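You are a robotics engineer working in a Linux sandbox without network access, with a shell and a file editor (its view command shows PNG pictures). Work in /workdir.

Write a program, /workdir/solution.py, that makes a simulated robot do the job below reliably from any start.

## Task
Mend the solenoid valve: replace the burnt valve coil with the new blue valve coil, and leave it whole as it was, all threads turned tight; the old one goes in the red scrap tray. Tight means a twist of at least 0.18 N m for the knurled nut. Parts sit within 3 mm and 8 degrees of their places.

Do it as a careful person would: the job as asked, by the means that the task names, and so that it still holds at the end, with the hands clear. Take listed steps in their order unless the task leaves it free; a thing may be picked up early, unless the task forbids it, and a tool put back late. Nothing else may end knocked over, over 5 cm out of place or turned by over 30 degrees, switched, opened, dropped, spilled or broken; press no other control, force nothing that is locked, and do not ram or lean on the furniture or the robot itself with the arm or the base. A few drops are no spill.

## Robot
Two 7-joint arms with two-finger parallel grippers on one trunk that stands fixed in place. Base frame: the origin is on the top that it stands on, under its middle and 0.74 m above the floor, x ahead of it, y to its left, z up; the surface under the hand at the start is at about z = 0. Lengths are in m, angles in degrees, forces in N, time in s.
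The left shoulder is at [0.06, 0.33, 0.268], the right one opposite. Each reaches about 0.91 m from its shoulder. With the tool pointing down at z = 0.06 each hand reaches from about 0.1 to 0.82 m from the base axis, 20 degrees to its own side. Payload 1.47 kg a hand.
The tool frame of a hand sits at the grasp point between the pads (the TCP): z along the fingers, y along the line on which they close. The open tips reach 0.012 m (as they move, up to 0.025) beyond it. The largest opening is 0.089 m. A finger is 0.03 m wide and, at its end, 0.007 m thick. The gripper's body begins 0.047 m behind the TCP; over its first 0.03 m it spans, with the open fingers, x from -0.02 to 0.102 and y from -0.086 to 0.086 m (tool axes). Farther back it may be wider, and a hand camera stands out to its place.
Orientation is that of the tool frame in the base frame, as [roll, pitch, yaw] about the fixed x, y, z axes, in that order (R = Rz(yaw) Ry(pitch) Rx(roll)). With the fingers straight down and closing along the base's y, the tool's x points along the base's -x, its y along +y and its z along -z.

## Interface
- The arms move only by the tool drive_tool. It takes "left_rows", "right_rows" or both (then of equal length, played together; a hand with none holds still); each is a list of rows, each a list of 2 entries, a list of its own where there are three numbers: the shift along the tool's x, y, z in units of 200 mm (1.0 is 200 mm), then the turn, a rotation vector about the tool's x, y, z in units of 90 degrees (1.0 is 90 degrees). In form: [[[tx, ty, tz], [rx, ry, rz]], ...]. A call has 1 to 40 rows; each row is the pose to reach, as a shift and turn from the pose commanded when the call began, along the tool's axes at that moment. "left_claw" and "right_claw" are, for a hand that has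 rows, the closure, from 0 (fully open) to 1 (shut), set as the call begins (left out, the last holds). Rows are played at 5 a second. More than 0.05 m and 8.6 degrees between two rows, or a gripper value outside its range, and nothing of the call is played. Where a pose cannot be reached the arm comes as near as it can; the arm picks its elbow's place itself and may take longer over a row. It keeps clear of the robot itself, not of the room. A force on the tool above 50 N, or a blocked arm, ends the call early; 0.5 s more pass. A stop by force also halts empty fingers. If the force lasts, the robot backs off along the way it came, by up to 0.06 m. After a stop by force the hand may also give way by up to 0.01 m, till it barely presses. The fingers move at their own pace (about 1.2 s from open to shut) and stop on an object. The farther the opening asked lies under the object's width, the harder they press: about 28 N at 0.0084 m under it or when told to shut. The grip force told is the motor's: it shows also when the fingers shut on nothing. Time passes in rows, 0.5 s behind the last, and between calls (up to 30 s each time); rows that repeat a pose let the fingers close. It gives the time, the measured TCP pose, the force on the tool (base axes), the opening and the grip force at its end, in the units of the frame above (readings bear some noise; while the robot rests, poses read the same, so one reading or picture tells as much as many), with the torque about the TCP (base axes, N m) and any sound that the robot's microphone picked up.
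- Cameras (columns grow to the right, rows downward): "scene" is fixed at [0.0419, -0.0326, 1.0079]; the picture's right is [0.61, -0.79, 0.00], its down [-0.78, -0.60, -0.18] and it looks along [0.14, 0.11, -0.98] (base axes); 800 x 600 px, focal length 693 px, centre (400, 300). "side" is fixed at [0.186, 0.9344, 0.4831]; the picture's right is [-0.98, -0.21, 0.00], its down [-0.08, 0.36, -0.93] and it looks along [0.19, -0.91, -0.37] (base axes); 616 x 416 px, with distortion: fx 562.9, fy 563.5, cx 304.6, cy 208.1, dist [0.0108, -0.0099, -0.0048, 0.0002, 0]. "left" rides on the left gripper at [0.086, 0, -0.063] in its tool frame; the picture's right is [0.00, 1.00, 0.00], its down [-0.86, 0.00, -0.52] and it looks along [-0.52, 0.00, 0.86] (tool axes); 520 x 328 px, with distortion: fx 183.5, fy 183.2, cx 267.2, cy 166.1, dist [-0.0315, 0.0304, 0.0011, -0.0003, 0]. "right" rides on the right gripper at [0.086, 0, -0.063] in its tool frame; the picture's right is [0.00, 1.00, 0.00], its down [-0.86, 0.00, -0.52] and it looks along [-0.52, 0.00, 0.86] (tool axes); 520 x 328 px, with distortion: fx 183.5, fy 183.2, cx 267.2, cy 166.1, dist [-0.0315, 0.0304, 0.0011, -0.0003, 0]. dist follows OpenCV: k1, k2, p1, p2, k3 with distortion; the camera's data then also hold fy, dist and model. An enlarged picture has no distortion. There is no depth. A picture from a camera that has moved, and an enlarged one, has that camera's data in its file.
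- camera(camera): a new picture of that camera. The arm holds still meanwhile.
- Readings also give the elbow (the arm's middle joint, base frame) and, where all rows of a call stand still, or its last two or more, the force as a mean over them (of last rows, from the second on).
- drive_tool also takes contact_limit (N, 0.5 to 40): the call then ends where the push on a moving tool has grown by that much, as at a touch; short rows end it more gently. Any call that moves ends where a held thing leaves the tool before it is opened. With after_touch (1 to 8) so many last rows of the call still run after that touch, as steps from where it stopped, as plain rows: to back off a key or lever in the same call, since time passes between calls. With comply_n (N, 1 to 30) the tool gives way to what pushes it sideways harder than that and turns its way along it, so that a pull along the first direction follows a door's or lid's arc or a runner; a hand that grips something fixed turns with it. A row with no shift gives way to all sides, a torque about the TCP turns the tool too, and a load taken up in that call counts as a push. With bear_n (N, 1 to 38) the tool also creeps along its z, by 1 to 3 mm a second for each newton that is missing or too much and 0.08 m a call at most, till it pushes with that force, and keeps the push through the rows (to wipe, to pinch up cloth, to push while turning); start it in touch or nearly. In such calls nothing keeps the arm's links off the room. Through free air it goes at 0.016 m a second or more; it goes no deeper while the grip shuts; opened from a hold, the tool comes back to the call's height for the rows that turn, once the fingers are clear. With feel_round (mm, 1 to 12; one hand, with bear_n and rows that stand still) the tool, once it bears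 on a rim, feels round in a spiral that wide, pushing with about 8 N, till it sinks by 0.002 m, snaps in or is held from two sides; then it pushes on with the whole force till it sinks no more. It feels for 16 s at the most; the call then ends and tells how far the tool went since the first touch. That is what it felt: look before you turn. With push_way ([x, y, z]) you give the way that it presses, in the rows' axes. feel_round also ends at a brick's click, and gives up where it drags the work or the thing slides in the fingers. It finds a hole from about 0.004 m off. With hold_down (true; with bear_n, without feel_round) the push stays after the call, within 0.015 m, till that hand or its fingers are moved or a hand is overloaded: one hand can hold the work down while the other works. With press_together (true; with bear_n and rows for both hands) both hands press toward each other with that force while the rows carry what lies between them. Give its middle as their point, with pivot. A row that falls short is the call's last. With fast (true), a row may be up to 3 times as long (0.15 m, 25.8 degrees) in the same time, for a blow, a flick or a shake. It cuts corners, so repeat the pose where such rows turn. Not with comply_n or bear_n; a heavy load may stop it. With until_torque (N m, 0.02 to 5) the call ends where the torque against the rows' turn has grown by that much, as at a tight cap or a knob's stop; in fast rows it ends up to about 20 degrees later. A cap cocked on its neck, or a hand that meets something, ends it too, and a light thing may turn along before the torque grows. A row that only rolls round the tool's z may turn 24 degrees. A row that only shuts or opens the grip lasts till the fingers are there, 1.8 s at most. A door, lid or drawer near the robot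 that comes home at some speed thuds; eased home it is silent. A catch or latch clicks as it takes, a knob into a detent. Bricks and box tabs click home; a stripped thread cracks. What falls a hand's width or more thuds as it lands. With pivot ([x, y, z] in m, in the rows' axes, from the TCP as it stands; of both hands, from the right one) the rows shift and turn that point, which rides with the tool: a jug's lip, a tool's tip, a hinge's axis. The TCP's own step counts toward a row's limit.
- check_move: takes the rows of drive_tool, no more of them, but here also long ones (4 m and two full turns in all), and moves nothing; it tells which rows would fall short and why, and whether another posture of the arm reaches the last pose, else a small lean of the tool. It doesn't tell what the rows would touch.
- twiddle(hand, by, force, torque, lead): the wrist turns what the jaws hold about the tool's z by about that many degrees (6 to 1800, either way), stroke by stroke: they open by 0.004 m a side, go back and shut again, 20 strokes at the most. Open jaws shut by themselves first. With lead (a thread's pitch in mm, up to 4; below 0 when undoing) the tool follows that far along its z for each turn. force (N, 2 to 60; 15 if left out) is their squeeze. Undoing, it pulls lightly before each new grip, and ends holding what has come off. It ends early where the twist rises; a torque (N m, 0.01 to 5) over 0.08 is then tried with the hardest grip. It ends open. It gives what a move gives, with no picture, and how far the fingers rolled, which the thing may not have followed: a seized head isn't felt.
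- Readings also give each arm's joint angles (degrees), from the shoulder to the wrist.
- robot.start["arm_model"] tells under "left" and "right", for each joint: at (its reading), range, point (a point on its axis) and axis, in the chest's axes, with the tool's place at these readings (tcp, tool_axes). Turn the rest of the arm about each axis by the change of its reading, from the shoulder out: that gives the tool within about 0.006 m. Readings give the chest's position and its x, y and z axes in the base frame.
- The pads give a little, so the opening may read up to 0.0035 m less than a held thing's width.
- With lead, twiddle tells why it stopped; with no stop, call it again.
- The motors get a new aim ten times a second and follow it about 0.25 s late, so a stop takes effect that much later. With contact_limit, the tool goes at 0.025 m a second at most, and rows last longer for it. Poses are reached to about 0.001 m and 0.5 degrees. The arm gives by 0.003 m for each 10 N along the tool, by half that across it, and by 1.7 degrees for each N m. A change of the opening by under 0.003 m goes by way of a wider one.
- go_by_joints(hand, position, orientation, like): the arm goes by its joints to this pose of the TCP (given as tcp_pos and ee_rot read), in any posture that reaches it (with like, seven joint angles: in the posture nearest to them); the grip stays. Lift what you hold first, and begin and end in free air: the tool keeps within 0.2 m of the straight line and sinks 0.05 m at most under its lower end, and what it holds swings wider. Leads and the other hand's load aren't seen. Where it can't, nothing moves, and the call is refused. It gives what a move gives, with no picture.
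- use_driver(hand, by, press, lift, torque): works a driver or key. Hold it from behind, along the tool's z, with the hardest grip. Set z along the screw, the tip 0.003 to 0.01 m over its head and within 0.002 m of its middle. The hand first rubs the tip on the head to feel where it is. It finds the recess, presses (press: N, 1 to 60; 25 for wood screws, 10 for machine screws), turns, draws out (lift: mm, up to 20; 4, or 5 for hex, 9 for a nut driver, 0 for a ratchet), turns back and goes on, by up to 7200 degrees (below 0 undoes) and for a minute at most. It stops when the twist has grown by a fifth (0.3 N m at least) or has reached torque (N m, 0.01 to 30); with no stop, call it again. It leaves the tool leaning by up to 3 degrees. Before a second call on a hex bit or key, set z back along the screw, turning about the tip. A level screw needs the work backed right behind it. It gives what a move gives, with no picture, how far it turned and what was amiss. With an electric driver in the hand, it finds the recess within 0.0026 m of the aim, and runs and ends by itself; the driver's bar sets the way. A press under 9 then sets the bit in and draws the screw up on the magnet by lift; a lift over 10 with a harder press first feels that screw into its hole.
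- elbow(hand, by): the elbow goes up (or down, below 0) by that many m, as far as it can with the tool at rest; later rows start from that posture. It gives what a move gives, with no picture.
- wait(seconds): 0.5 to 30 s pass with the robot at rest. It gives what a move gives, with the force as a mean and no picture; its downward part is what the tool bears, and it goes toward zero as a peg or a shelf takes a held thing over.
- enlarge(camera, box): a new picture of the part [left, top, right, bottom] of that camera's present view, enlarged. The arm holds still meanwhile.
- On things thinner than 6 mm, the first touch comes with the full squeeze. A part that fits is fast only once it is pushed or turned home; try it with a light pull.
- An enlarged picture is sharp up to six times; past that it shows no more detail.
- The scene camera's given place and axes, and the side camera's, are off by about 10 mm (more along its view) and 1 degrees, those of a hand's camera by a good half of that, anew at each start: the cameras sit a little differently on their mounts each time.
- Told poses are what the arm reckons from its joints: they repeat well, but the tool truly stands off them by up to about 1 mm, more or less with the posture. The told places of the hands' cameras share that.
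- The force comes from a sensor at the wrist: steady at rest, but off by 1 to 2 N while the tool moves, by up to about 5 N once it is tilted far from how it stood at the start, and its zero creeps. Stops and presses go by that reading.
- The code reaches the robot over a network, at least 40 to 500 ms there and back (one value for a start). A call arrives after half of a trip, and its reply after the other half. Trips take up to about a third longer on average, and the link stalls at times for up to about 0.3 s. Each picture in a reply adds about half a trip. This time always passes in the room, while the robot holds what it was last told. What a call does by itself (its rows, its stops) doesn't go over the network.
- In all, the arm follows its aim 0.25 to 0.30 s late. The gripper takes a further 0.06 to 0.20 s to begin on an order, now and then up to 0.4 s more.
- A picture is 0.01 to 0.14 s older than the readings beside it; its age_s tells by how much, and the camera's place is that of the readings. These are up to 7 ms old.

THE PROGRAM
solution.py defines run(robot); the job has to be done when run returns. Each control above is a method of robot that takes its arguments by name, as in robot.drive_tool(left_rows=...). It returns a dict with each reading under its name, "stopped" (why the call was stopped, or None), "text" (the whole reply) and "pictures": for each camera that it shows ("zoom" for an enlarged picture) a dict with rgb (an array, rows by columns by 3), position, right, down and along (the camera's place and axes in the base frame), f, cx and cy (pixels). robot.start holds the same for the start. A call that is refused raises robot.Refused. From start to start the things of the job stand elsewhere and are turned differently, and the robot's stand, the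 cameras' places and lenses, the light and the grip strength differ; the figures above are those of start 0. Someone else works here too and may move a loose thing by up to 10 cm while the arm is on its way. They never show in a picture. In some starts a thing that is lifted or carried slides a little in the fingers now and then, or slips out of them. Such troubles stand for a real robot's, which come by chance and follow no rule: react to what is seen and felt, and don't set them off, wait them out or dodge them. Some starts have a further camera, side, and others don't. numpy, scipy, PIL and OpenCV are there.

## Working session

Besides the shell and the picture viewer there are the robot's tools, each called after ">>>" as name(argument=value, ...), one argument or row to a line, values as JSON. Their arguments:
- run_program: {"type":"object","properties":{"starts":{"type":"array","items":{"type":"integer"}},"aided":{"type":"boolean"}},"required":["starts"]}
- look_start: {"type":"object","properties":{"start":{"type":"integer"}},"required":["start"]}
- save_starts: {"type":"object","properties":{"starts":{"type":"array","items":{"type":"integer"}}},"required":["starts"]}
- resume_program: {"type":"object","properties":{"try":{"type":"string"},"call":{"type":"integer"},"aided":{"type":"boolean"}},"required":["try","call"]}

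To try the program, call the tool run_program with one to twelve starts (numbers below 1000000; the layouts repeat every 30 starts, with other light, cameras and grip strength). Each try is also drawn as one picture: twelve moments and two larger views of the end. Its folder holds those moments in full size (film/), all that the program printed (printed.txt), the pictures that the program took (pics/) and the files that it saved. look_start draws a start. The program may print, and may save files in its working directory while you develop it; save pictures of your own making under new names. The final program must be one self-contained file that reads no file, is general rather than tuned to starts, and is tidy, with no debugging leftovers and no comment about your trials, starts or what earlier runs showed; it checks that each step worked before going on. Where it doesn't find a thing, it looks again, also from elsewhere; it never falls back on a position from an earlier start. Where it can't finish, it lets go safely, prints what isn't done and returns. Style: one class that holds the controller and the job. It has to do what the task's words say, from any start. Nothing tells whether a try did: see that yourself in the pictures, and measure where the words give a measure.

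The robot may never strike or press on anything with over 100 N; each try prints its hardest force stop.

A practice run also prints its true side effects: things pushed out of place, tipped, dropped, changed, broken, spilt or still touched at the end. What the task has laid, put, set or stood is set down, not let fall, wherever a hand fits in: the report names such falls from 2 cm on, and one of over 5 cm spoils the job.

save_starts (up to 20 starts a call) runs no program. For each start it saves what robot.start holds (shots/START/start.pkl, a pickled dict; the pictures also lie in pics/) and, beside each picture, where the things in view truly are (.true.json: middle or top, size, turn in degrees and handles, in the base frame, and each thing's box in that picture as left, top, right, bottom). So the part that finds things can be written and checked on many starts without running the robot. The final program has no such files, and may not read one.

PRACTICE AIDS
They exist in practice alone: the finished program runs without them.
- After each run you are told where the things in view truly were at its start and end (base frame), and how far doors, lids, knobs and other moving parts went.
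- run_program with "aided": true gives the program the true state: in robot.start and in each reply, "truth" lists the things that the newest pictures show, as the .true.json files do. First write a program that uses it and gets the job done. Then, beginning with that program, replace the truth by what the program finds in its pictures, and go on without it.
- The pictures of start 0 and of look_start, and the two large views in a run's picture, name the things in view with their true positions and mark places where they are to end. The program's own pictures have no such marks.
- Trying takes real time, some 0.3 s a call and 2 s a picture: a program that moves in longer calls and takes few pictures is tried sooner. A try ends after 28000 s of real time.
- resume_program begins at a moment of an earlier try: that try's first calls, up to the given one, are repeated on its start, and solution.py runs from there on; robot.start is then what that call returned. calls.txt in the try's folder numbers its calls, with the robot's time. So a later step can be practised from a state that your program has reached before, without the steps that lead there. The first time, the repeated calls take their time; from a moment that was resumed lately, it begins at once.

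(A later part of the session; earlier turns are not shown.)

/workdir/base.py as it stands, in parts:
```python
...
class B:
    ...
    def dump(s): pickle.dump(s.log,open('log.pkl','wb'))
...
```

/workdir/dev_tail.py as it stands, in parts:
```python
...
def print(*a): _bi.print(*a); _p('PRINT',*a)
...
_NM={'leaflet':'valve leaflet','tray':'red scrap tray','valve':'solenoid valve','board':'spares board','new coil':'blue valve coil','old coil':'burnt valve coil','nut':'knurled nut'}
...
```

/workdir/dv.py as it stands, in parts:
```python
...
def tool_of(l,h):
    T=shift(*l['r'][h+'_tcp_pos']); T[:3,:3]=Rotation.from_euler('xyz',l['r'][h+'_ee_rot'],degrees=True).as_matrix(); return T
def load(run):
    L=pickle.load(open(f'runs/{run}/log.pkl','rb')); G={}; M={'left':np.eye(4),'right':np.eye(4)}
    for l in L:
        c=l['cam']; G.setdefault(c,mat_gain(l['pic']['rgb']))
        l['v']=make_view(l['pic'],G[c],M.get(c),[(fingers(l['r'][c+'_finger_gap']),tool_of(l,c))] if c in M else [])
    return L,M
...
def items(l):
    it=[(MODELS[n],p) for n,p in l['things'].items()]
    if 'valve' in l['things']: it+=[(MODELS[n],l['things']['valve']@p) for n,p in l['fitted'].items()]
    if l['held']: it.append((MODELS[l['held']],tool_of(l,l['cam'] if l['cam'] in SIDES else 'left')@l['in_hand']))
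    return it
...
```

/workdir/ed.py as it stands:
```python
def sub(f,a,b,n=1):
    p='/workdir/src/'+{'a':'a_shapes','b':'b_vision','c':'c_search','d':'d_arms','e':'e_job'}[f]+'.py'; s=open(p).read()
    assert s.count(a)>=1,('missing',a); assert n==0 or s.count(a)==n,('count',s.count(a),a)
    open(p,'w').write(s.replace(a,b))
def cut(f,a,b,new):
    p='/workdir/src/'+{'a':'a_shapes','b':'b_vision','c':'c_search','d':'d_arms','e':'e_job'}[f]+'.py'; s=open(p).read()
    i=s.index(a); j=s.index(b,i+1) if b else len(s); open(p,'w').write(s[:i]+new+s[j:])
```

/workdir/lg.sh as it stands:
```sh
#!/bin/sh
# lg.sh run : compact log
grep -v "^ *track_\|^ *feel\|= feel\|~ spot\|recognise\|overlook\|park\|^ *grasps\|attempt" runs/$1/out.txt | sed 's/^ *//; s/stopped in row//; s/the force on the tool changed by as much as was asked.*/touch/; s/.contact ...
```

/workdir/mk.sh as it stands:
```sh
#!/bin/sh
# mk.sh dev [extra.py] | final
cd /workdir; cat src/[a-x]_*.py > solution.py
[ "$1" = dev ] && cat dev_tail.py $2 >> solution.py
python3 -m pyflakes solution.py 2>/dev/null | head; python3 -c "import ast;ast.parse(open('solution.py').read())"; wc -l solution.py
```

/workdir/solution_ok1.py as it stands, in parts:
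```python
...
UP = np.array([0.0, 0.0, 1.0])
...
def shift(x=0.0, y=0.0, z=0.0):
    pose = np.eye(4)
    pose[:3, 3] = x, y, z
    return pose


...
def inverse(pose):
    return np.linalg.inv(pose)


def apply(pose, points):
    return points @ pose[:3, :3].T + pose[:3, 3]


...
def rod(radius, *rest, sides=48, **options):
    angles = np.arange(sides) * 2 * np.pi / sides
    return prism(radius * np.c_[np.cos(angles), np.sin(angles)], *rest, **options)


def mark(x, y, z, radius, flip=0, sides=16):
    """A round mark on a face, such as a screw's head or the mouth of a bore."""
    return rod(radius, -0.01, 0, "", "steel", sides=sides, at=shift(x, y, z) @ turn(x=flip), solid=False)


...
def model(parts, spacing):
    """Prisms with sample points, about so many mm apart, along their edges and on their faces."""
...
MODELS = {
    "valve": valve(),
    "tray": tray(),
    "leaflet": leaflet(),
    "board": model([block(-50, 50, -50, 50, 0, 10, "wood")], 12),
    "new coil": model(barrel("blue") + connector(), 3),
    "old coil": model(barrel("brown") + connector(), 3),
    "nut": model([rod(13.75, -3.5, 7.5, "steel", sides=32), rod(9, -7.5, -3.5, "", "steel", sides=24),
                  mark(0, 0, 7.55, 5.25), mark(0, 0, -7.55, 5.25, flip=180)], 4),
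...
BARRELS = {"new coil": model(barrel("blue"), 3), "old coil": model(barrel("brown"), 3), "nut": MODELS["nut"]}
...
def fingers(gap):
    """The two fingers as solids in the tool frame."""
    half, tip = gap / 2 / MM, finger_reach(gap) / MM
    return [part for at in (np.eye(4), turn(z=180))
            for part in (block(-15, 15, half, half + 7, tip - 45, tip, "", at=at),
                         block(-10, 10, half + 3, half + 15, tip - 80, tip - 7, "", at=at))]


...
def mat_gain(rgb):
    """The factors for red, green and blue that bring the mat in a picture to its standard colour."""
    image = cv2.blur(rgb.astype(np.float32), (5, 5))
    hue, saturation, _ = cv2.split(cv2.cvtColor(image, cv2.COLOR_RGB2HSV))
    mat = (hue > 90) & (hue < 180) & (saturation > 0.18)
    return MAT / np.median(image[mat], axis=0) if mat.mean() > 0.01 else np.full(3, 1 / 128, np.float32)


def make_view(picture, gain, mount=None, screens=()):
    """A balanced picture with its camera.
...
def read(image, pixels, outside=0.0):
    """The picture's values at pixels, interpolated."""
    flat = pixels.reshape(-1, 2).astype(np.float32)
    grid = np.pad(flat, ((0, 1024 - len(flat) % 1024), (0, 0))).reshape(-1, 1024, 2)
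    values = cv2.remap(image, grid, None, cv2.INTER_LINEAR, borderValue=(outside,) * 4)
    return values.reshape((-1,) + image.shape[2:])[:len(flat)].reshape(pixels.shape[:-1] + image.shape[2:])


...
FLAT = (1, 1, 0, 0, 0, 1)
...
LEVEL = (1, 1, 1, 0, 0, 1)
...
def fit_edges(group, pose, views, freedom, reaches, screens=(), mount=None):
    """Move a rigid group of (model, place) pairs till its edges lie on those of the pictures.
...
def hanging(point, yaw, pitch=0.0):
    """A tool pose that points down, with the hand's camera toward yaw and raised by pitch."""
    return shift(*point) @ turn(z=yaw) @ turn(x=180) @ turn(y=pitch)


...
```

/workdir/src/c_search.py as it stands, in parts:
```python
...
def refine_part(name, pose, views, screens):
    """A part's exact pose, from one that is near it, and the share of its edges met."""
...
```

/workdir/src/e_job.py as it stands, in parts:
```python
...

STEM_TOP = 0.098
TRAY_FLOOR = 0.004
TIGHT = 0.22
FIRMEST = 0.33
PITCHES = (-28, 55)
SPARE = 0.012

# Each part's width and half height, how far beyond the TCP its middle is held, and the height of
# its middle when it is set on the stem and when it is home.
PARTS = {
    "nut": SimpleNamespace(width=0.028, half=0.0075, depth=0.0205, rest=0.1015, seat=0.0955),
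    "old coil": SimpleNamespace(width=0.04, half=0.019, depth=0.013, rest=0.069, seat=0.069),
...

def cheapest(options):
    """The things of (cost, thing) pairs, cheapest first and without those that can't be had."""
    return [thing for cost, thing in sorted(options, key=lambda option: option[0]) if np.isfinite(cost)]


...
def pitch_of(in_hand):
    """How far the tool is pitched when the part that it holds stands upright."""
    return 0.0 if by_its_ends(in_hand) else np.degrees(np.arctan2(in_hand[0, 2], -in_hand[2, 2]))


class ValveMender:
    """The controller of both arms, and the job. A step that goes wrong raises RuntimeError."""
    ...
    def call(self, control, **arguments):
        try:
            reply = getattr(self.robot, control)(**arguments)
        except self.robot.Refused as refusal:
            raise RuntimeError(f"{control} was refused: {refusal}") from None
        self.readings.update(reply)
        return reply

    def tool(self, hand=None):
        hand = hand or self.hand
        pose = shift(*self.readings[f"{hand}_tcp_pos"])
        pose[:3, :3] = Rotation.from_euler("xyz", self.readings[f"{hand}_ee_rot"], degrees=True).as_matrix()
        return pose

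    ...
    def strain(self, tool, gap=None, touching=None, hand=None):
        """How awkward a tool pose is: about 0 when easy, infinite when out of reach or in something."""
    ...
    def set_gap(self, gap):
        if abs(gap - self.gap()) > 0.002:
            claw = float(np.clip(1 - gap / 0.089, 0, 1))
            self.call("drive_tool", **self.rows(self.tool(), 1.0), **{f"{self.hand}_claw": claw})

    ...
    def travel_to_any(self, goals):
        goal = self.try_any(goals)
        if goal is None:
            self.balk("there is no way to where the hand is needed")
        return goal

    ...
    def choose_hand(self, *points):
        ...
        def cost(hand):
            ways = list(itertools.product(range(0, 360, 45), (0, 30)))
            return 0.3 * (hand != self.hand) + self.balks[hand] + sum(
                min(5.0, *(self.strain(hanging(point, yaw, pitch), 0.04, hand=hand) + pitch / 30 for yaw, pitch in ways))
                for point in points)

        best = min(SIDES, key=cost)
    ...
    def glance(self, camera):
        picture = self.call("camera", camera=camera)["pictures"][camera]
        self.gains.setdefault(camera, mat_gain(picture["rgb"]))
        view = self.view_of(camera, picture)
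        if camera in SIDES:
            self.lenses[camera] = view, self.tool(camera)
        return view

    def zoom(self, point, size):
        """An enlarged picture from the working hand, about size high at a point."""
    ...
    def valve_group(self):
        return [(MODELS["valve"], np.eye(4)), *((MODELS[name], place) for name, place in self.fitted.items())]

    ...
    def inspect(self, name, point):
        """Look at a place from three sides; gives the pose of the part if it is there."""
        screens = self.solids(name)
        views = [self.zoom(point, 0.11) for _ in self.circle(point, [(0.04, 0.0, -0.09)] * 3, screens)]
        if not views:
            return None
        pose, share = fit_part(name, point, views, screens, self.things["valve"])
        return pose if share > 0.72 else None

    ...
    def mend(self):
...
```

```bash
cd /workdir && ./lg.sh 024_start65 | sed -n '208,262p' | cut -c1-140; for r in runs/023_* runs/021_* runs/018_* runs/017_*; do [ -f $r/out.txt ] && echo -n "$(awk '/^ *slide_on/{if(n)printf "%d ",n; n=0} /feel .* 0.0015/{n++} END{printf "%d; ",n}' $r/out.txt)"; done
```

```text
hold_over_stem
> go_by r  t1326 <197.7 130.1 149.1 y70.5 l1.4v> g27.9 q [69, 8, 5, 121, -2, 52, 5]
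> go_by r  t1328 <339.0 130.5 148.3 y54.2 l0.9v> g27.9 q [60, 18, -1, 108, -1, 54, 5]
~ fit_held nut (<338.4 129.6 126.2 y159.3 l1.7>,0.9634) TRUE [340, 131, 126] y60 t1 #38
= track_held True in_hand <-1.2 -0.2 22.1 y-105.1 l1.8v> pitch -1.3
~ fe valve (<338.7 128.9 0.0 y-95.7 l0.3>,0.9512) TRUE [339, 129, 49] y-96 t0 #39 #40
~ fe valve (<338.7 128.9 0.6 y-95.7 l0.3>,0.9548) TRUE [339, 129, 49] y-96 t0
> r  t1331 <341.3 130.4 132.4 y54.2 l1.6v> g27.9
~ fit_held nut (<340.4 129.0 110.1 y159.3 l0.4>,1) TRUE [342, 130, 110] y60 t0 #41
= track_held True in_hand <-1.3 -0.3 22.3 y-105.1 l1.2v> pitch -1.1
~ fe valve (<338.8 128.9 0.6 y-95.7 l0.3>,0.9744) TRUE [339, 129, 49] y-96 t0 #42 #43
~ fe valve (<338.6 128.9 0.5 y-95.8 l0.3>,0.9446) TRUE [339, 129, 49] y-96 t0
> r  t1333 <340.6 129.9 132.2 y54.2 l1.6v> g27.9
~ fit_held nut (<339.6 128.3 109.8 y159.3 l0.8>,0.9756) TRUE [341, 130, 110] y60 t0 #44
= track_held True in_hand <-1.4 -0.3 22.4 y-105.1 l1.1v> pitch -1.1
~ fe valve (<338.9 128.9 0.5 y-95.8 l0.3>,0.9615) TRUE [339, 129, 49] y-96 t0 #45 #46
~ fe valve (<338.6 128.8 0.2 y-95.8 l0.3>,0.9331) TRUE [339, 129, 49] y-96 t0
= hold_over_stem -104.9 
> r  t1335 <339.9 130.4 132.3 y54.2 l0.9v> g27.9
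> r {3.0} t1337 <340.3 130.9 126.3 y54.2 l0.9v> g27.9 STOP  6: touch
> r {3.0} t1339 <340.4 130.9 126.3 y54.2 l0.9v> g27.9 STOP  3: touch
> r  t1340 <340.2 130.7 129.3 y54.2 l1.2v> g27.9
~ fit_held nut (<338.7 129.1 107.0 y159.3 l1.1>,0.9878) TRUE [340, 131, 107] y60 t1 #47
= track_held True in_hand <-1.8 -0.3 22.3 y-105.1 l1.3v> pitch -0.8
~ fe valve (<338.8 128.8 0.2 y-95.7 l0.3>,0.975) TRUE [339, 129, 49] y-96 t0 #48 #49
~ fe valve (<338.7 128.9 0.5 y-95.7 l0.3>,0.9551) TRUE [339, 129, 49] y-96 t0
> r  t1342 <340.6 131.6 129.8 y54.2 l1.4v> g27.9
> r {3.0} t1344 <340.2 131.3 126.5 y54.2 l1.4v> g27.9 STOP  5: touch
> r {3.0} t1345 <340.2 131.2 126.5 y54.2 l1.5v> g27.9 STOP  4: touch
> r  t1346 <339.9 131.0 129.3 y54.2 l1.4v> g27.9
~ fit_held nut (<339.2 129.7 107.1 y159.3 l0.5>,0.9634) TRUE [340, 131, 107] y60 t0 #50
= track_held True in_hand <-1.2 -0.3 22.3 y-105.1 l1.3v> pitch -0.9
~ fe valve (<338.9 129.0 0.5 y-95.7 l0.3>,0.9744) TRUE [339, 129, 49] y-96 t0 #51 #52
~ fe valve (<338.7 129.0 0.4 y-95.7 l0.3>,0.9483) TRUE [339, 129, 49] y-96 t0
> r  t1348 <340.8 130.3 129.2 y54.2 l1.3v> g27.9
> r {3.0} t1350 <340.6 130.6 126.4 y54.2 l1.3v> g27.9 STOP  6: touch
> r {3.0} t1351 <340.6 130.5 126.4 y54.2 l1.3v> g27.9 STOP  3: touch
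> r  t1352 <341.6 131.1 129.3 y54.2 l1.3v> g27.9
~ fit_held nut (<340.5 129.6 107.1 y159.3 l0.9>,1) TRUE [342, 131, 107] y60 t1 #53
= track_held True in_hand <-1.4 -0.2 22.2 y-105.1 l0.7v> pitch -0.7
~ fe valve (<338.8 128.8 0.4 y-95.7 l0.3>,0.9744) TRUE [339, 129, 49] y-96 t0 #54 #55
~ fe valve (<338.6 128.8 0.5 y-95.7 l0.3>,0.9446) TRUE [339, 129, 49] y-96 t0
> r  t1354 <340.8 130.1 129.3 y54.2 l0.6v> g27.9
> r {3.0} t1356 <340.4 131.3 126.5 y54.2 l0.9v> g27.9 STOP  5: touch
> r {3.0} t1357 <339.8 130.6 126.1 y54.2 l0.9v> g27.9 STOP  4: touch
> r {3.0} t1359 <339.7 130.6 126.2 y54.2 l0.5v> g27.9 STOP  3: touch
release
> r {c0.51} t1360 <339.7 130.6 126.2 y54.2 l0.5v> g43.5
> r  t1362 <340.2 130.9 166.5 y54.2 l0.4v> g43.5
tighten_nut
turn_nut 720
retreat
> go_by r  t1364 <338.9 128.5 150.7 y114.1 l0.2v> g43.5 q [55, 17, 4, 108, -2, 55, -54]
~ fe valve (<338.6 129.1 0.5 y-95.9 l0.3>,0.9535) TRUE [339, 129, 49] y-96 t0 #56 #57
~ fe valve (<338.6 128.9 0.0 y-95.9 l0.3>,0.9451) TRUE [339, 129, 49] y-96 t0
1 1; 1 1; 10 1 1; 0; 0; 1; 0; 0; 1 1 1; 0; 1 1; 1 1; 1 1; 1 1; 1 1; 1 1; 1 1; 1 1; 1 1; 1 1; 1 1; 1 1; 1 1; 4 1; 0; 1 1; 2 1; 1 1; 1 1; 0; 1 1; 1 1; 1 1; 0; 
```

```bash
cd /workdir && python3 - <<'E'
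import glob,re
for f in sorted(glob.glob('runs/02[134]*/out.txt')+glob.glob('runs/01[78]*/out.txt')):
    L=open(f).read().split('\n'); h=None
    for i,l in enumerate(L):
        if re.match(r' *slide_on',l):
            g=[x for x in L[:i] if '= grip' in x][-1]; nm=[x for x in L[:i] if re.match(r' *grip ',x)][-1].split()[1]
            if nm!='nut': continue
            e=next((k for k in range(i,len(L)) if re.match(r' *release',L[k])),None)
            if e is None: continue
            th=[x for x in L[i:e] if '= track_held' in x][-1]; d=[x for x in L[i:e] if '> drive' in x][-1]
            fh=[x for x in L[i:e] if 'fit_held' in x][-1]; fv=[x for x in L[i:e] if 'fit_edges valve' in x][-1]; fe=[x for x in L[i:e] if '= feel' in x]
            n=lambda s:[float(v) for v in re.search(r'<(\S+) (\S+) (\S+)',s).groups()]
            t=lambda s:eval(re.search(r'TRUE (\[.*?\])',s)[1])
            print(f[5:-8].ljust(13),d.split()[2],'grip',n(g),'held',n(th),th.split()[-1],'left',[round(float(x.split()[2])*1000,1) for x in fe],'relerr',[round(a-b-c+d_,1) for a,b,c,d_ in zip(n(fh),t(fh),n(fv),t(fv)[:2]+[0])])
E
grep "= calibrate" runs/024_start65/out.txt runs/021_start65/out.txt; grep -n "def fit_held" -A25 src/c_search.py; grep "= track_nut" runs/024_start65/out.txt | head -3
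```

```text
017_start101  l grip [0.6, -0.1, 19.6] held [1.1, 0.8, 20.4] -0.2 left [3.8] relerr [-0.5, 1.2, 0.3]
017_start102  l grip [-0.1, 0.2, 20.6] held [-1.6, 0.4, 21.8] 0.4 left [3.5] relerr [-1.2, 0.6, -0.8]
017_start107  l grip [-0.1, -0.9, 21.1] held [-1.1, 0.4, 21.9] 0.1 left [3.8] relerr [-0.9, 1.1, -0.5]
017_start110  l grip [-0.2, 0.0, 20.3] held [-2.3, -0.8, 22.2] 0.0 left [3.1] relerr [-0.4, 0.6, -1.1]
017_start112  l grip [0.3, 0.2, 20.6] held [-0.4, 0.7, 21.5] -0.1 left [3.9] relerr [0.5, 1.3, -0.3]
017_start93   l grip [0.0, -0.0, 20.6] held [-1.8, -0.6, 22.3] 0.4 left [3.2] relerr [-1.5, 0.5, -1.1]
017_start96   l grip [0.0, -0.8, 20.8] held [-1.7, -0.4, 22.0] 0.6 left [3.2] relerr [-0.2, 0.3, -0.6]
017_start97   l grip [0.1, -0.2, 20.5] held [-0.2, 0.3, 21.9] 0.3 left [2.8] relerr [-0.2, 0.6, -1.4]
017_start98   l grip [-0.2, -0.1, 20.1] held [-1.0, -0.0, 21.0] -0.6 left [3.5] relerr [-0.5, 0.8, -0.1]
018_start100  l grip [-0.4, 0.4, 20.7] held [-1.0, -0.4, 25.4] -0.7 left [3.6] relerr [-1.3, 1.5, -0.6]
018_start104  l grip [-0.1, -0.4, 20.4] held [-0.1, -0.5, 20.8] -0.8 left [3.5] relerr [0.1, 0.7, -0.5]
018_start105  l grip [-0.1, 0.5, 20.7] held [-0.9, 0.2, 21.6] 0.1 left [3.7] relerr [-0.2, 1.0, -0.2]
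018_start106  l grip [0.0, -0.5, 20.3] held [-1.0, 0.7, 21.5] 0.6 left [5.3] relerr [-0.1, 1.1, -1.0]
018_start109  l grip [-0.9, 1.1, 20.8] held [-2.3, 0.4, 21.7] 0.5 left [3.7] relerr [-0.1, 0.7, -0.8]
018_start113  l grip [0.5, -0.1, 20.7] held [-0.5, 0.2, 21.8] 0.8 left [3.7] relerr [-0.9, 0.2, -0.3]
018_start114  l grip [0.5, -0.0, 21.5] held [-0.8, -0.2, 22.9] -14.5 left [4.1] relerr [-1.2, 1.1, -0.1]
018_start115  l grip [0.2, -0.2, 20.1] held [-1.0, 0.8, 21.6] -0.0 left [3.2] relerr [-0.8, 1.2, -0.5]
018_start118  l grip [0.2, -0.3, 21.0] held [-1.0, 0.3, 21.7] 0.0 left [3.3] relerr [-0.4, 1.2, -1.0]
018_start90   l grip [-0.1, 0.4, 20.9] held [0.0, 0.3, 20.6] 0.1 left [3.6] relerr [-0.1, 1.5, -0.2]
018_start95   l grip [-0.0, -0.0, 21.1] held [-2.0, 0.5, 21.9] 0.4 left [3.8] relerr [-0.6, 0.3, -0.2]
018_start99   l grip [0.4, -0.2, 21.1] held [-0.1, -0.5, 22.7] -0.3 left [3.4] relerr [-0.3, 0.0, -0.7]
021_start61   l grip [-0.2, -0.0, 19.7] held [-1.9, -1.0, 20.7] -0.5 left [3.9] relerr [0.2, 0.3, -0.0]
021_start75   r grip [-0.4, -0.5, 20.3] held [-2.8, -0.1, 23.0] 1.6 left [5.8] relerr [-0.8, -2.6, -1.1]
021_start75   l grip [-0.2, -0.4, 20.8] held [-0.8, 0.3, 22.0] -0.2 left [5.7] relerr [-0.9, 0.7, -0.3]
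023_start121  l grip [-0.3, -0.0, 20.5] held [-0.3, -1.1, 21.6] -0.3 left [3.6] relerr [-0.6, 0.8, -0.7]
023_start131  l grip [0.5, 0.5, 20.5] held [-0.7, 0.9, 22.9] 1.0 left [3.4] relerr [-0.7, 0.9, -1.2]
024_start65   r grip [0.4, 0.3, 20.5] held [-1.4, -0.2, 22.2] -0.7 left [6.2, 6.2, 6.3, 6.0] relerr [-1.1, -1.2, -0.4]
runs/024_start65/out.txt:         = calibrate None mount [-3.07 10.8   2.44] [ 1.24 -0.56 -0.62]
runs/021_start65/out.txt:       = calibrate None mount [ 0.71  1.77 -3.42] [-0.16 -0.59  0.35]
runs/021_start65/out.txt:         = calibrate None mount [-3.36 10.56  2.57] [ 1.17 -0.45 -0.79]
217:def fit_held(name, tool, in_hand, view):
218-    """The pose of a part that may have slid or, less likely, pivoted between the pads; and its share."""
219-    def slid(angles, keep):
220-        slides = np.arange(-0.02, 0.021, 0.0015)
221-        guesses = np.array([tool @ shift(x, -in_hand[1, 3], z) @ about(in_hand, turn(y=angle))
222-                            for x, z, angle in itertools.product(slides, slides, angles)])
223-        return climb(SCORES[name], BARRELS[name], guesses, [view], SHIFTS, MM, 0, keep)
224-
225-    before = tool @ in_hand
226-    fits = [refine_part(name, before, [view], [])]
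227-    if fits[0][1] < 0.8 or apart(fits[0][0], before) > 0.005:
228-        fits += [fit_edges([(BARRELS[name], np.eye(4))], guess, [view], SHIFTS, [3, 2, 1, 1]) for guess in slid([0], 4)]
229-        fits += [refine_part(name, guess, [view], []) for guess in slid(range(-60, 61, 10), 24)]
230-    return max(fits, key=lambda fit: fit[1] - np.clip(lean(inverse(before) @ fit[0]) - 3, 0, 8) / 100)
         = track_nut 0.1024 
         = track_nut 0.1023 
         = track_nut 0.1005 
```

```bash
cd /workdir && cat > t28.py <<'E'
from dv import *
C={'nut':[],'new coil':[]}
for r in sorted(glob.glob('runs/02[34]*/log.pkl')+glob.glob('runs/01[78]*/log.pkl')+['runs/021_start75/log.pkl']):
    try: L=pickle.load(open(r,'rb'))
    except Exception: continue
    G={}
    for a,l in zip(L,L[1:]):
        G.setdefault(a['cam'],mat_gain(a['pic']['rgb']))
        if l['held'] in C and l['tag'].endswith('lift/track_held') and a['tag'].endswith('recheck'):
            c=l['cam']; T=tool_of(l,c); v=make_view(l['pic'],G[c],l['mounts'][c],[(fingers(l['r'][c+'_finger_gap']),T)])
            C[l['held']].append((T,l['in_hand'],v))
pickle.dump(C,open('heldset.pkl','wb'))
E
python3 t28.py; cat > t29.py <<'E'
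from dv import *
C=pickle.load(open('heldset.pkl','rb'))
def ev(name,tag):
    D=[];S=[]
    for T,H,v in C[name]:
        p,s=refine_part(name,T@H,[v],[]); d=(inverse(T)@p-H)[:3,3]*1000
        if s>0.75: D.append([*d,pitch_of(inverse(T)@p)-pitch_of(H)]); S.append(s)
    D=np.array(D); print(tag,len(D),'/',len(C[name]),np.median(D,0),1.48*np.median(abs(D-np.median(D,0)),0),round(np.mean(S),3))
ev('new coil','coil')
for R,b in ((13.75,5.25),(13.6,5.25),(13.5,5.25),(13.75,5.1),(13.6,5.1),(13.6,5.2)):
    MODELS['nut']=BARRELS['nut']=model([rod(R,-3.5,7.5,"steel",sides=32),rod(9,-7.5,-3.5,"","steel",sides=24),mark(0,0,7.55,b),mark(0,0,-7.55,b,flip=180)],4)
    ev('nut',(R,b))
E
python3 t29.py; grep -n "def refine_part" -A14 src/c_search.py
```

```text
coil 37 / 40 [-0.03  0.01  0.41  0.37] [0.62 0.83 0.62 0.31] 0.892
(13.75, 5.25) 33 / 33 [-1.04  0.1   1.06  0.59] [0.57 0.83 0.35 0.66] 0.971
(13.6, 5.25) 33 / 33 [-0.41  0.02  0.35  0.7 ] [0.64 0.82 0.31 0.68] 0.969
(13.5, 5.25) 33 / 33 [ 0.2   0.13 -0.14  0.79] [0.5  0.8  0.37 0.65] 0.97
(13.75, 5.1) 33 / 33 [-1.    0.1   1.03  0.63] [0.54 0.83 0.33 0.71] 0.973
(13.6, 5.1) 33 / 33 [-0.34  0.1   0.3   0.72] [0.56 0.82 0.36 0.65] 0.97
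(13.6, 5.2) 33 / 33 [-0.38  0.1   0.33  0.69] [0.59 0.85 0.32 0.67] 0.97
169:def refine_part(name, pose, views, screens):
170-    """A part's exact pose, from one that is near it, and the share of its edges met."""
171-    pose, share = fit_edges([(BARRELS[name], np.eye(4))], pose, views, ROUND, [6, 4, 3, 2, 1.5, 1, 1], screens)
172-    if name != "nut":
173-        screens = [(BARRELS[name].solids, pose), *screens]
174-        pose, _ = fit_edges([(CONNECTOR, np.eye(4))], pose, views, SPIN, [2, 1.5, 1], screens)
175-    return pose, share
176-
177-
178-def rims(name, poses):
179-    """For many poses: a few points on a part's rims."""
180-    points = np.vstack([end[::len(end) // 8] for solid in BARRELS[name].solids for end in (solid.foot, solid.top)])
181-    return points @ poses[:, :3, :3].transpose(0, 2, 1) + poses[:, None, :3, 3]
182-
183-
```

```bash
cd /workdir && python3 - <<'E'
from ed import *
sub('a','rod(13.75,','rod(13.55,')
sub('e','rest=0.1015,','rest=0.102,')
E
cat t14.py; ls set/*.pkl | wc -l; (timeout 570 python3 t14.py 2>&1 | tail -8)
```

```text
from dv import *
import sys,glob
from multiprocessing import Pool
cv2.setNumThreads(1)
def one(f):
    d=pickle.load(open(f,'rb')); j=job_at(d['l'],d['hand'],d['s']); name=d['name']; t=d['t']; t0=time.time()
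    P,q=fit_part(name,d['p'],d['views'],j.solids(name),j.things['valve'])
    err=np.linalg.norm(P[:3,3]-t['centre'])*1000; off=np.linalg.norm(d['p']-t['centre'])*1000; dl=abs(lean(P)-t['tilt'])
    good=err<7 and dl<6
    pts=apply(P,MODELS[name].edges.point); pen={n:-clearance(MODELS[n].solids,p,pts).min()*1000 for n,p in j.things.items() if n!=name}; pen['mat']=-pts[:,2].min()*1000
    w=max(pen,key=pen.get)
    return f[4:-4],name,q,good,off,err,dl,t['tilt'],w,pen[w],time.time()-t0
F=[f for f in sorted(glob.glob('set/*.pkl')) if len(sys.argv)<2 or f[4:-4] in sys.argv[1:] or pickle.load(open(f,'rb'))['name'] in sys.argv[1:]]
R=Pool(2).map(one,F,1)
for r in R:
    n,name,q,good,off=r[:5]
    kind='FALSE' if q>0.55 and not good else 'MISS' if off<40 and not(good and q>0.65) else 'low' if good and 0<q<0.82 else 'pen' if good and r[9]>2.5 else ''
    if kind: print(kind,n,name,'q%.2f off%.0f err%.0f dl%.0f tilt%s %s pen%.1f'%(q,*r[4:10]))
print(len(R),'good',sum(r[3] and r[2]>0.65 for r in R),'t',np.mean([r[-1] for r in R]))
109
FALSE 70_288 nut q0.63 off105 err99 dl50 tilt180 valve pen3.9
MISS 73_156 nut q0.00 off21 err6 dl116 tilt47 mat pen4.2
FALSE 75_169 nut q0.69 off208 err199 dl29 tilt90 valve pen2.1
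FALSE 75_172 nut q0.77 off198 err186 dl12 tilt90 valve pen4.0
FALSE 75_175 nut q0.59 off231 err235 dl13 tilt90 valve pen8.8
low 75_48 new coil q0.70 off9 err3 dl3 tilt90 mat pen0.6
low 75_78 new coil q0.79 off4 err4 dl0 tilt0 mat pen-0.5
109 good 58 t 4.040045208887222
```

```bash
cd /workdir && cat src/c_search.py; ./mk.sh final; awk 'length>120{print FILENAME":"FNR": "length}' src/*.py; python3 - <<'E'
import re,ast
s=open('solution.py').read()
for n in set(re.findall(r'^\s*def (\w+)',s,re.M)+re.findall(r'^([A-Z_]+) =',s,re.M)):
    if len(re.findall(r'\b'+n+r'\b',s))<2: print('unused',n)
E
```

```text
def evidence(view, colour):
    """How much each pixel speaks for a face of a colour. Bare mat speaks against all but a cap, which mirrors it."""
    if colour == "paper":
        return -mask(view, "green")
    if colour == "cap":
        return 0.4 * mask(view, "cap") - 0.6 * (mask(view, "blue") + mask(view, "brown"))
    return mask(view, colour) - 0.3 - 0.4 * (colour != "green") * mask(view, "green")


def colour_score(shape, poses, views):
    """For many poses: the evidence in the pictures, summed over the faces that they show."""
    patches = shape.patches
    score = np.zeros(len(poses))
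    for colour in sorted(set(patches.colour)):
        index = np.flatnonzero(patches.colour == colour)
        stride = next(n for n in (1, 5, 7, 11) if len(index) < 160 * n)
        points = patches.point[index[::stride]] @ poses[:, :3, :3].transpose(0, 2, 1) + poses[:, None, :3, 3]
        areas = stride * patches.area[index[::stride]] @ poses[:, :3, :3].transpose(0, 2, 1)
        for view in views:
            facing = np.maximum((areas * unit(eye(view)[:3, 3] - points)).sum(axis=2), 0)
            score += (facing * read(evidence(view, colour), project(view, points))).sum(axis=1)
    return score


def edge_score(shape, poses, views):
    """For many poses: how many of the model's edge samples lie on a contrast, less those that don't."""
    edges = shape.edges
    index = np.flatnonzero(edges.border)[::2]
    points, tangents, normals = (column[index] @ poses[:, :3, :3].transpose(0, 2, 1)
                                 for column in (edges.point, edges.tangent, edges.normal))
    points = points + poses[:, None, :3, 3]
    score = np.zeros(len(poses))
    for view in views:
        toward = eye(view)[:3, 3] - points
        pixel = np.median(np.linalg.norm(toward[:, 0], axis=1)) / view.focus[0]
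        image = cv2.GaussianBlur(view.image, (0, 0), 0.6 * MM / pixel)
        across = unit(np.cross(tangents, toward)) * max(MM, pixel)
        step = read(image, project(view, points + across), np.nan) - read(image, project(view, points - across), np.nan)
        tint = step - step.mean(axis=2, keepdims=True)
        strength = np.linalg.norm(step, axis=2) / 0.3 + np.linalg.norm(tint, axis=2) / 0.1
        score += np.nansum(((normals * toward).sum(axis=2) > 0) * (np.tanh(strength) - 0.5), axis=1)
    return score


def scatter(poses, spread, twist, freedom, rng):
    """Poses shaken at random by about a distance and an angle."""
    shake = rng.normal(size=(len(poses), 6)) * np.repeat([spread, twist], 3) * freedom
    shaken = poses.copy()
    shaken[:, :3, 3] += shake[:, :3]
    shaken[:, :3, :3] = Rotation.from_rotvec(shake[:, 3:], degrees=True).as_matrix() @ poses[:, :3, :3]
    return shaken


def climb(score, shape, guesses, views, freedom, spread, twist, keep=12):
    """Improve the best of many guessed poses by ever smaller random steps; gives them best first."""
    rng = np.random.default_rng(0)
    values = np.concatenate([score(shape, some, views) for some in np.array_split(guesses, len(guesses) // 1000 + 1)])
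    poses = guesses[np.argsort(-values)[:keep]]
    for size in 0.8 ** np.arange(12):
        tries = scatter(np.repeat(poses, 16, axis=0), spread * size, twist * size, freedom, rng)
        tries[::16] = poses
        values = score(shape, tries, views).reshape(-1, 16)
        poses = tries[16 * np.arange(len(poses)) + values.argmax(axis=1)]
    return poses[np.argsort(-values.max(axis=1))]


def blobs(view, image_mask, height, least, most):
    """The middles, on a level plane, of those patches of a mask whose area in m2 is within bounds."""
    _, _, stats, middles = cv2.connectedComponentsWithStats(image_mask.astype(np.uint8))
    if len(middles) < 2:
        return np.zeros((0, 3))
    points = on_level(view, middles[1:], height)
    depth = apply(inverse(eye(view)), points)[:, 2]
    areas = stats[1:, cv2.CC_STAT_AREA] * (depth / view.focus[0]) ** 2
    return points[(areas > least) & (areas < most)]


# Each thing's telling colour, and about how high above the mat that colour shows.
LOOKS = {
    "tray": ("red", 0.015), "valve": ("brass", 0.035), "board": ("wood", 0.01),
    "new coil": ("blue", 0.02), "old coil": ("brown", 0.02), "nut": ("steel", 0.015),
}
SCORES = {"new coil": colour_score, "old coil": colour_score, "nut": edge_score}


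def spot_leaflet(views):
    """The pose of the leaflet, which stands somewhere ahead and faces the robot."""
    grid = itertools.product(np.arange(0.35, 0.75, 0.025), np.arange(-0.5, 0.51, 0.05), range(-120, -59, 12))
    guesses = np.array([shift(x, y) @ turn(z=yaw) for x, y, yaw in grid])
    return climb(colour_score, MODELS["leaflet"], guesses, views, FLAT, 0.02, 6)[0]


def spot(name, view, allowed):
    """The pose of a thing that stands flat on the mat, from one picture, and the share of its edges met."""
    colour, height = LOOKS[name]
    places = blobs(view, mask(view, colour), height, 6e-5, 1.0)
    places = places[allowed(view, places)]
    if not len(places):
        return None, 0.0
    rng = np.random.default_rng(0)
    guesses = np.array([shift(x, y) for x, y, _ in places])[rng.integers(len(places), size=1500)]
    poses = climb(colour_score, MODELS[name], scatter(guesses, 0.02, 180, FLAT, rng), [view], FLAT, 0.01, 15)
    return fit_edges([(MODELS[name], np.eye(4))], poses[0], [view], FLAT, [8, 5, 4])


def mat_bounds(views):
    """The farthest x, and the least and greatest y, up to which the mat is seen."""
    seen = []
    for view in views:
        labels, count = ndimage.label(ndimage.binary_opening(mask(view, "green"), iterations=2))
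        large = np.bincount(labels.ravel())[labels] > labels.size / 100
        if count and (large & (labels > 0)).any():
            points = on_level(view, np.argwhere(large & (labels > 0))[::7, ::-1], 0.0)
            seen.append(points[unit(eye(view)[:3, 3] - points)[:, 2] > 0.45])
    seen = np.vstack(seen)
    return np.percentile(seen[:, 0], 99.9), *np.percentile(seen[:, 1], [0.1, 99.9])


def connector_support(name, pose, views, screens, reach):
    """How many of the connector's edge samples are met in the pictures, less a part of all that are in sight."""
    support = 0.0
    for view in views:
        seen = measure_edges(CONNECTOR, pose, view, reach, [(BARRELS[name].solids, pose), *screens])
        support += (seen.weight * np.exp(-(2 * seen.offset / reach) ** 2) - 0.3).sum()
    return support


def find_connector(name, pose, views, screens):
    """A coil's pose turned about its axis, and over if need be, to where the connector shows; and the support."""
    if pose[2, 2] < 0:
        pose = pose @ turn(x=180)
    found = []
    for end in (0, 180):
        turns = [pose @ turn(z=angle) @ turn(y=end) for angle in range(0, 360, 6)]
        best = max(turns, key=lambda guess: connector_support(name, guess, views, screens, 2.5 * MM))
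        turns = [best @ turn(z=angle) for angle in range(-20, 21)]
        found += [(guess, connector_support(name, guess, views, screens, MM) - (end > 0) * 5) for guess in turns]
    return max(found, key=lambda item: item[1])


def uncovered(view, screens):
    """1 where none of some (solids, pose) pairs shows in a picture, else 0."""
    free = np.ones(view.image.shape[:2], np.uint8)
    for solids, pose in [*screens, *view.screens]:
        for solid in solids:
            corners = project(view, apply(pose, np.vstack([solid.foot, solid.top])))
            cv2.fillConvexPoly(free, cv2.convexHull(corners.astype(np.int32)), 0)
    return cv2.erode(free, None, iterations=2)


def part_places(name, views, allowed, near, screens=()):
    """Places where a loose part may lie, the likeliest first."""
    colour, height = LOOKS[name]
    found = []
    for view in views:
        coloured = ndimage.binary_opening(mask(view, colour) * uncovered(view, screens))
        places = blobs(view, coloured, height, 5e-5, 4e-3)
        found += list(places[allowed(view, places)])
    votes = [sum(np.exp(-np.linalg.norm(place - other) / 0.03) for other in found) - 3 * np.linalg.norm(place - near)
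             for place in found]
    ranked = []
    for index in np.argsort(votes)[::-1]:
        if all(np.linalg.norm(found[index] - other) > 0.04 for other in ranked):
            ranked.append(found[index])
    return ranked


def refine_part(name, pose, views, screens):
    """A part's exact pose, from one that is near it, and the share of its edges met."""
    pose, share = fit_edges([(BARRELS[name], np.eye(4))], pose, views, ROUND, [6, 4, 3, 2, 1.5, 1, 1], screens)
    if name != "nut":
        screens = [(BARRELS[name].solids, pose), *screens]
        pose, _ = fit_edges([(CONNECTOR, np.eye(4))], pose, views, SPIN, [2, 1.5, 1], screens)
    return pose, share


def rims(name, poses):
    """For many poses: a few points on a part's rims."""
    points = np.vstack([end[::len(end) // 8] for solid in BARRELS[name].solids for end in (solid.foot, solid.top)])
    return points @ poses[:, :3, :3].transpose(0, 2, 1) + poses[:, None, :3, 3]


def plausible(name, poses, point, valve):
    """Which of a part's poses are near a point, and sunk neither in the bench nor in the valve."""
    points = rims(name, poses)
    depth = -np.minimum(points[..., 2], clearance(MODELS["valve"].solids, valve, points)).min(axis=1)
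    return (depth < 0.004) & (np.linalg.norm(poses[:, :3, 3] - point, axis=1) < 0.045)


def fit_barrel(name, point, views, screens, valve):
    """The pose of a part that lies any way up near a point, apart from its turn and which end is its top."""
    fits, rng = [(shift(*point), 0.0)], np.random.default_rng(0)
    for tilt, freedom, effort in ((0, LEVEL, 1), (180, LEVEL, 1), (90, LEVEL, 2), (0, FREE, 4)):
        guesses = scatter(np.repeat([shift(*point) @ turn(x=tilt)], 1500 * effort, axis=0), 0.014, 180, freedom, rng)
        guesses[::2, 2, 3] -= rims(name, guesses[::2])[..., 2].min(axis=1)
        guesses = np.array([guesses[0], *guesses[plausible(name, guesses, point, valve)]])
        poses = climb(SCORES[name], BARRELS[name], guesses, views, freedom, 0.005, 20, 12 * effort)
        fits += [fit_edges([(BARRELS[name], np.eye(4))], pose, views, ROUND, [5, 3, 2, 1.5, 1], screens)
                 for pose in poses[plausible(name, poses, point, valve)][:effort]]
    poses, shares = map(np.array, zip(*fits))
    return poses[(shares * plausible(name, poses, point, valve)).argmax()]


def fit_part(name, point, views, screens, valve):
    """The pose of a part that lies any way up near a point, and the share of its edges met."""
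    pose = fit_barrel(name, point, views, screens, valve)
    if name == "nut":
        ways = [pose, pose @ shift(z=0.004) @ turn(x=180)]
    else:
        ways = [find_connector(name, pose, views, screens)[0]]
    poses, shares = map(np.array, zip(*(refine_part(name, way, views, screens) for way in ways)))
    shares *= plausible(name, poses, point, valve)
    return poses[shares.argmax()], shares.max()


def fit_held(name, tool, in_hand, view):
    """The pose of a part that may have slid or, less likely, pivoted between the pads; and its share."""
    def slid(angles, keep):
        slides = np.arange(-0.02, 0.021, 0.0015)
        guesses = np.array([tool @ shift(x, -in_hand[1, 3], z) @ about(in_hand, turn(y=angle))
                            for x, z, angle in itertools.product(slides, slides, angles)])
        return climb(SCORES[name], BARRELS[name], guesses, [view], SHIFTS, MM, 0, keep)

    before = tool @ in_hand
    fits = [refine_part(name, before, [view], [])]
    if fits[0][1] < 0.8 or apart(fits[0][0], before) > 0.005:
        fits += [fit_edges([(BARRELS[name], np.eye(4))], guess, [view], SHIFTS, [3, 2, 1, 1]) for guess in slid([0], 4)]
        fits += [refine_part(name, guess, [view], []) for guess in slid(range(-60, 61, 10), 24)]
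    return max(fits, key=lambda fit: fit[1] - np.clip(lean(inverse(before) @ fit[0]) - 3, 0, 8) / 100)
1612 solution.py
src/e_job.py:146: 122
src/e_job.py:258: 121
src/e_job.py:350: 125
src/e_job.py:389: 124
unused __init__
unused run
```

```bash
cd /workdir && python3 - <<'E'
import glob,re,numpy as np,collections
D=collections.defaultdict(list)
for f in sorted(glob.glob('runs/02*/out.txt')+glob.glob('runs/01[78]*/out.txt')):
    for l in open(f):
        m=re.search(r'fit_part (.*?) \(<(\S+) (\S+) (\S+) .*>,([\d.]+)\) TRUE (\[.*?\])',l)
        if m:
            e=np.linalg.norm(np.array([float(m[k]) for k in(2,3,4)])-eval(m[6])); D[m[1],e<8].append(float(m[5]))
for k,v in sorted(D.items()): v=np.sort(v).round(2); print(k,len(v),v[:10] if k[1] else v[-10:])
E
sed -n '146p;258p;350p;389p' src/e_job.py
```

```text
('new coil', np.False_) 29 [0.2  0.2  0.21 0.22 0.24 0.25 0.25 0.26 0.29 0.36]
('new coil', np.True_) 97 [0.85 0.86 0.88 0.88 0.88 0.88 0.88 0.88 0.89 0.89]
('nut', np.False_) 9 [0.   0.   0.   0.19 0.22 0.36 0.47 0.53 0.65]
('nut', np.True_) 75 [0.9  0.9  0.9  0.91 0.93 0.94 0.94 0.95 0.95 0.95]
('old coil', np.True_) 1 [0.76]
        grid = np.array([(x, valve[1] + y, 0.0) for x in np.arange(0.12, 0.5, 0.02) for y in np.arange(-0.3, 0.31, 0.02)])
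                min(5.0, *(self.strain(hanging(point, yaw, pitch), 0.04, hand=hand) + pitch / 30 for yaw, pitch in ways))
        return [self.zoom(apply(self.things["valve"], height * UP), size) for height, size in ((0.04, 0.17), (0.078, 0.075))]
        screens = self.load() + [(MODELS[name].solids, self.things["valve"] @ place) for name, place in self.fitted.items()]
```

```bash
cd /workdir && python3 - <<'E'
from ed import *
cut('e',"# Each part's width and half height","def cheapest",'''# Each part's width and half height, how far beyond the TCP its middle is held, the height of its middle
# when it is set on the stem and when it is home, and the share of its edges that makes a find sure.
PARTS = {
    "nut": SimpleNamespace(width=0.028, half=0.0075, depth=0.0205, rest=0.102, seat=0.0955, sure=0.8),
    "old coil": SimpleNamespace(width=0.04, half=0.019, depth=0.013, rest=0.069, seat=0.069, sure=0.6),
    "new coil": SimpleNamespace(width=0.04, half=0.019, depth=0.013, rest=0.069, seat=0.069, sure=0.65),
}


''')
sub('e','return pose if share > 0.72 else None','return pose if share > PARTS[name].sure else None')
sub('e','''STEM_TOP = 0.098
TRAY_FLOOR = 0.004
TIGHT = 0.22
FIRMEST = 0.33
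PITCHES = (-28, 55)
SPARE = 0.012
''','''STEM_TOP = 0.098
TRAY_FLOOR = 0.004
TIGHT = 0.22            # N m that the nut has to withstand
FIRMEST = 0.33          # N m with which it is nipped up
PITCHES = (-28, 55)     # how far the hand may lean in a grip
SPARE = 0.012           # how much wider than a part the fingers open
''')
sub('e','''        grid = np.array([(x, valve[1] + y, 0.0) for x in np.arange(0.12, 0.5, 0.02) for y in np.arange(-0.3, 0.31, 0.02)])
''','''        grid = np.array([(x, valve[1] + y, 0.0)
                         for x in np.arange(0.12, 0.5, 0.02) for y in np.arange(-0.3, 0.31, 0.02)])
''')
sub('e','''            return 0.3 * (hand != self.hand) + self.balks[hand] + sum(
                min(5.0, *(self.strain(hanging(point, yaw, pitch), 0.04, hand=hand) + pitch / 30 for yaw, pitch in ways))
                for point in points)
''','''            strains = [min(self.strain(hanging(point, yaw, pitch), 0.04, hand=hand) + pitch / 30 for yaw, pitch in ways)
                       for point in points]
            return np.minimum(strains, 5.0).sum() + self.balks[hand] + 0.3 * (hand != self.hand)
''')
sub('e','''        return [self.zoom(apply(self.things["valve"], height * UP), size) for height, size in ((0.04, 0.17), (0.078, 0.075))]
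''','''        """Pictures of the whole valve and of its stem."""
        return [self.zoom(apply(self.things["valve"], height * UP), size)
                for height, size in ((0.04, 0.17), (0.078, 0.075))]
''')
sub('e','''        screens = self.load() + [(MODELS[name].solids, self.things["valve"] @ place) for name, place in self.fitted.items()]
        group = self.valve_group()[:1]
        valve, _ = fit_edges(group, self.things["valve"], views[:1], FLAT, [8, 5, 3], screens)
        valve, share = fit_edges(group, valve, views, LEVEL, [2, 1.5, 1, 1], screens)
''','''        body, *parts = self.valve_group()
        screens = self.load() + [(shape.solids, self.things["valve"] @ place) for shape, place in parts]
        valve, _ = fit_edges([body], self.things["valve"], views[:1], FLAT, [8, 5, 3], screens)
        valve, share = fit_edges([body], valve, views, LEVEL, [2, 1.5, 1, 1], screens)
''')
E
cat > e7.py <<'E'
def _main(j):
    rng=np.random.default_rng(int(abs(j.tool()[0,3])*1e4)); left=[3]; H=ValveMender.hold_over_tray; name='old coil'
    def hot(j):
        if not left[0]: return H(j)
        left[0]-=1; f=rng.uniform(0.1,0.7); v=j.things['valve'][:3,3]*(1-f)+f*j.things['tray'][:3,3]
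        P=[hanging((v[0]+rng.uniform(0,.05),v[1],0.15),y,rng.choice([0,0,50])) for y in range(0,360,30)]
        j.travel_to_any([p for p in P if j.strain(p)<0.7]); p=j.tool()@j.in_hand; j.held=None; j.set_gap(0.06); j.things[name]=shift(*p[:2,3],PARTS[name].half)
        j.call('wait',seconds=2); j.glance(j.hand); t=_T[_NM[name]]; raise RuntimeError('TEST DROP %s %s'%(t['centre'],t.get('tilt')))
    ValveMender.hold_over_tray=hot
    j.mend()
E
./mk.sh dev e7.py
```

```text
1699 solution.py
```

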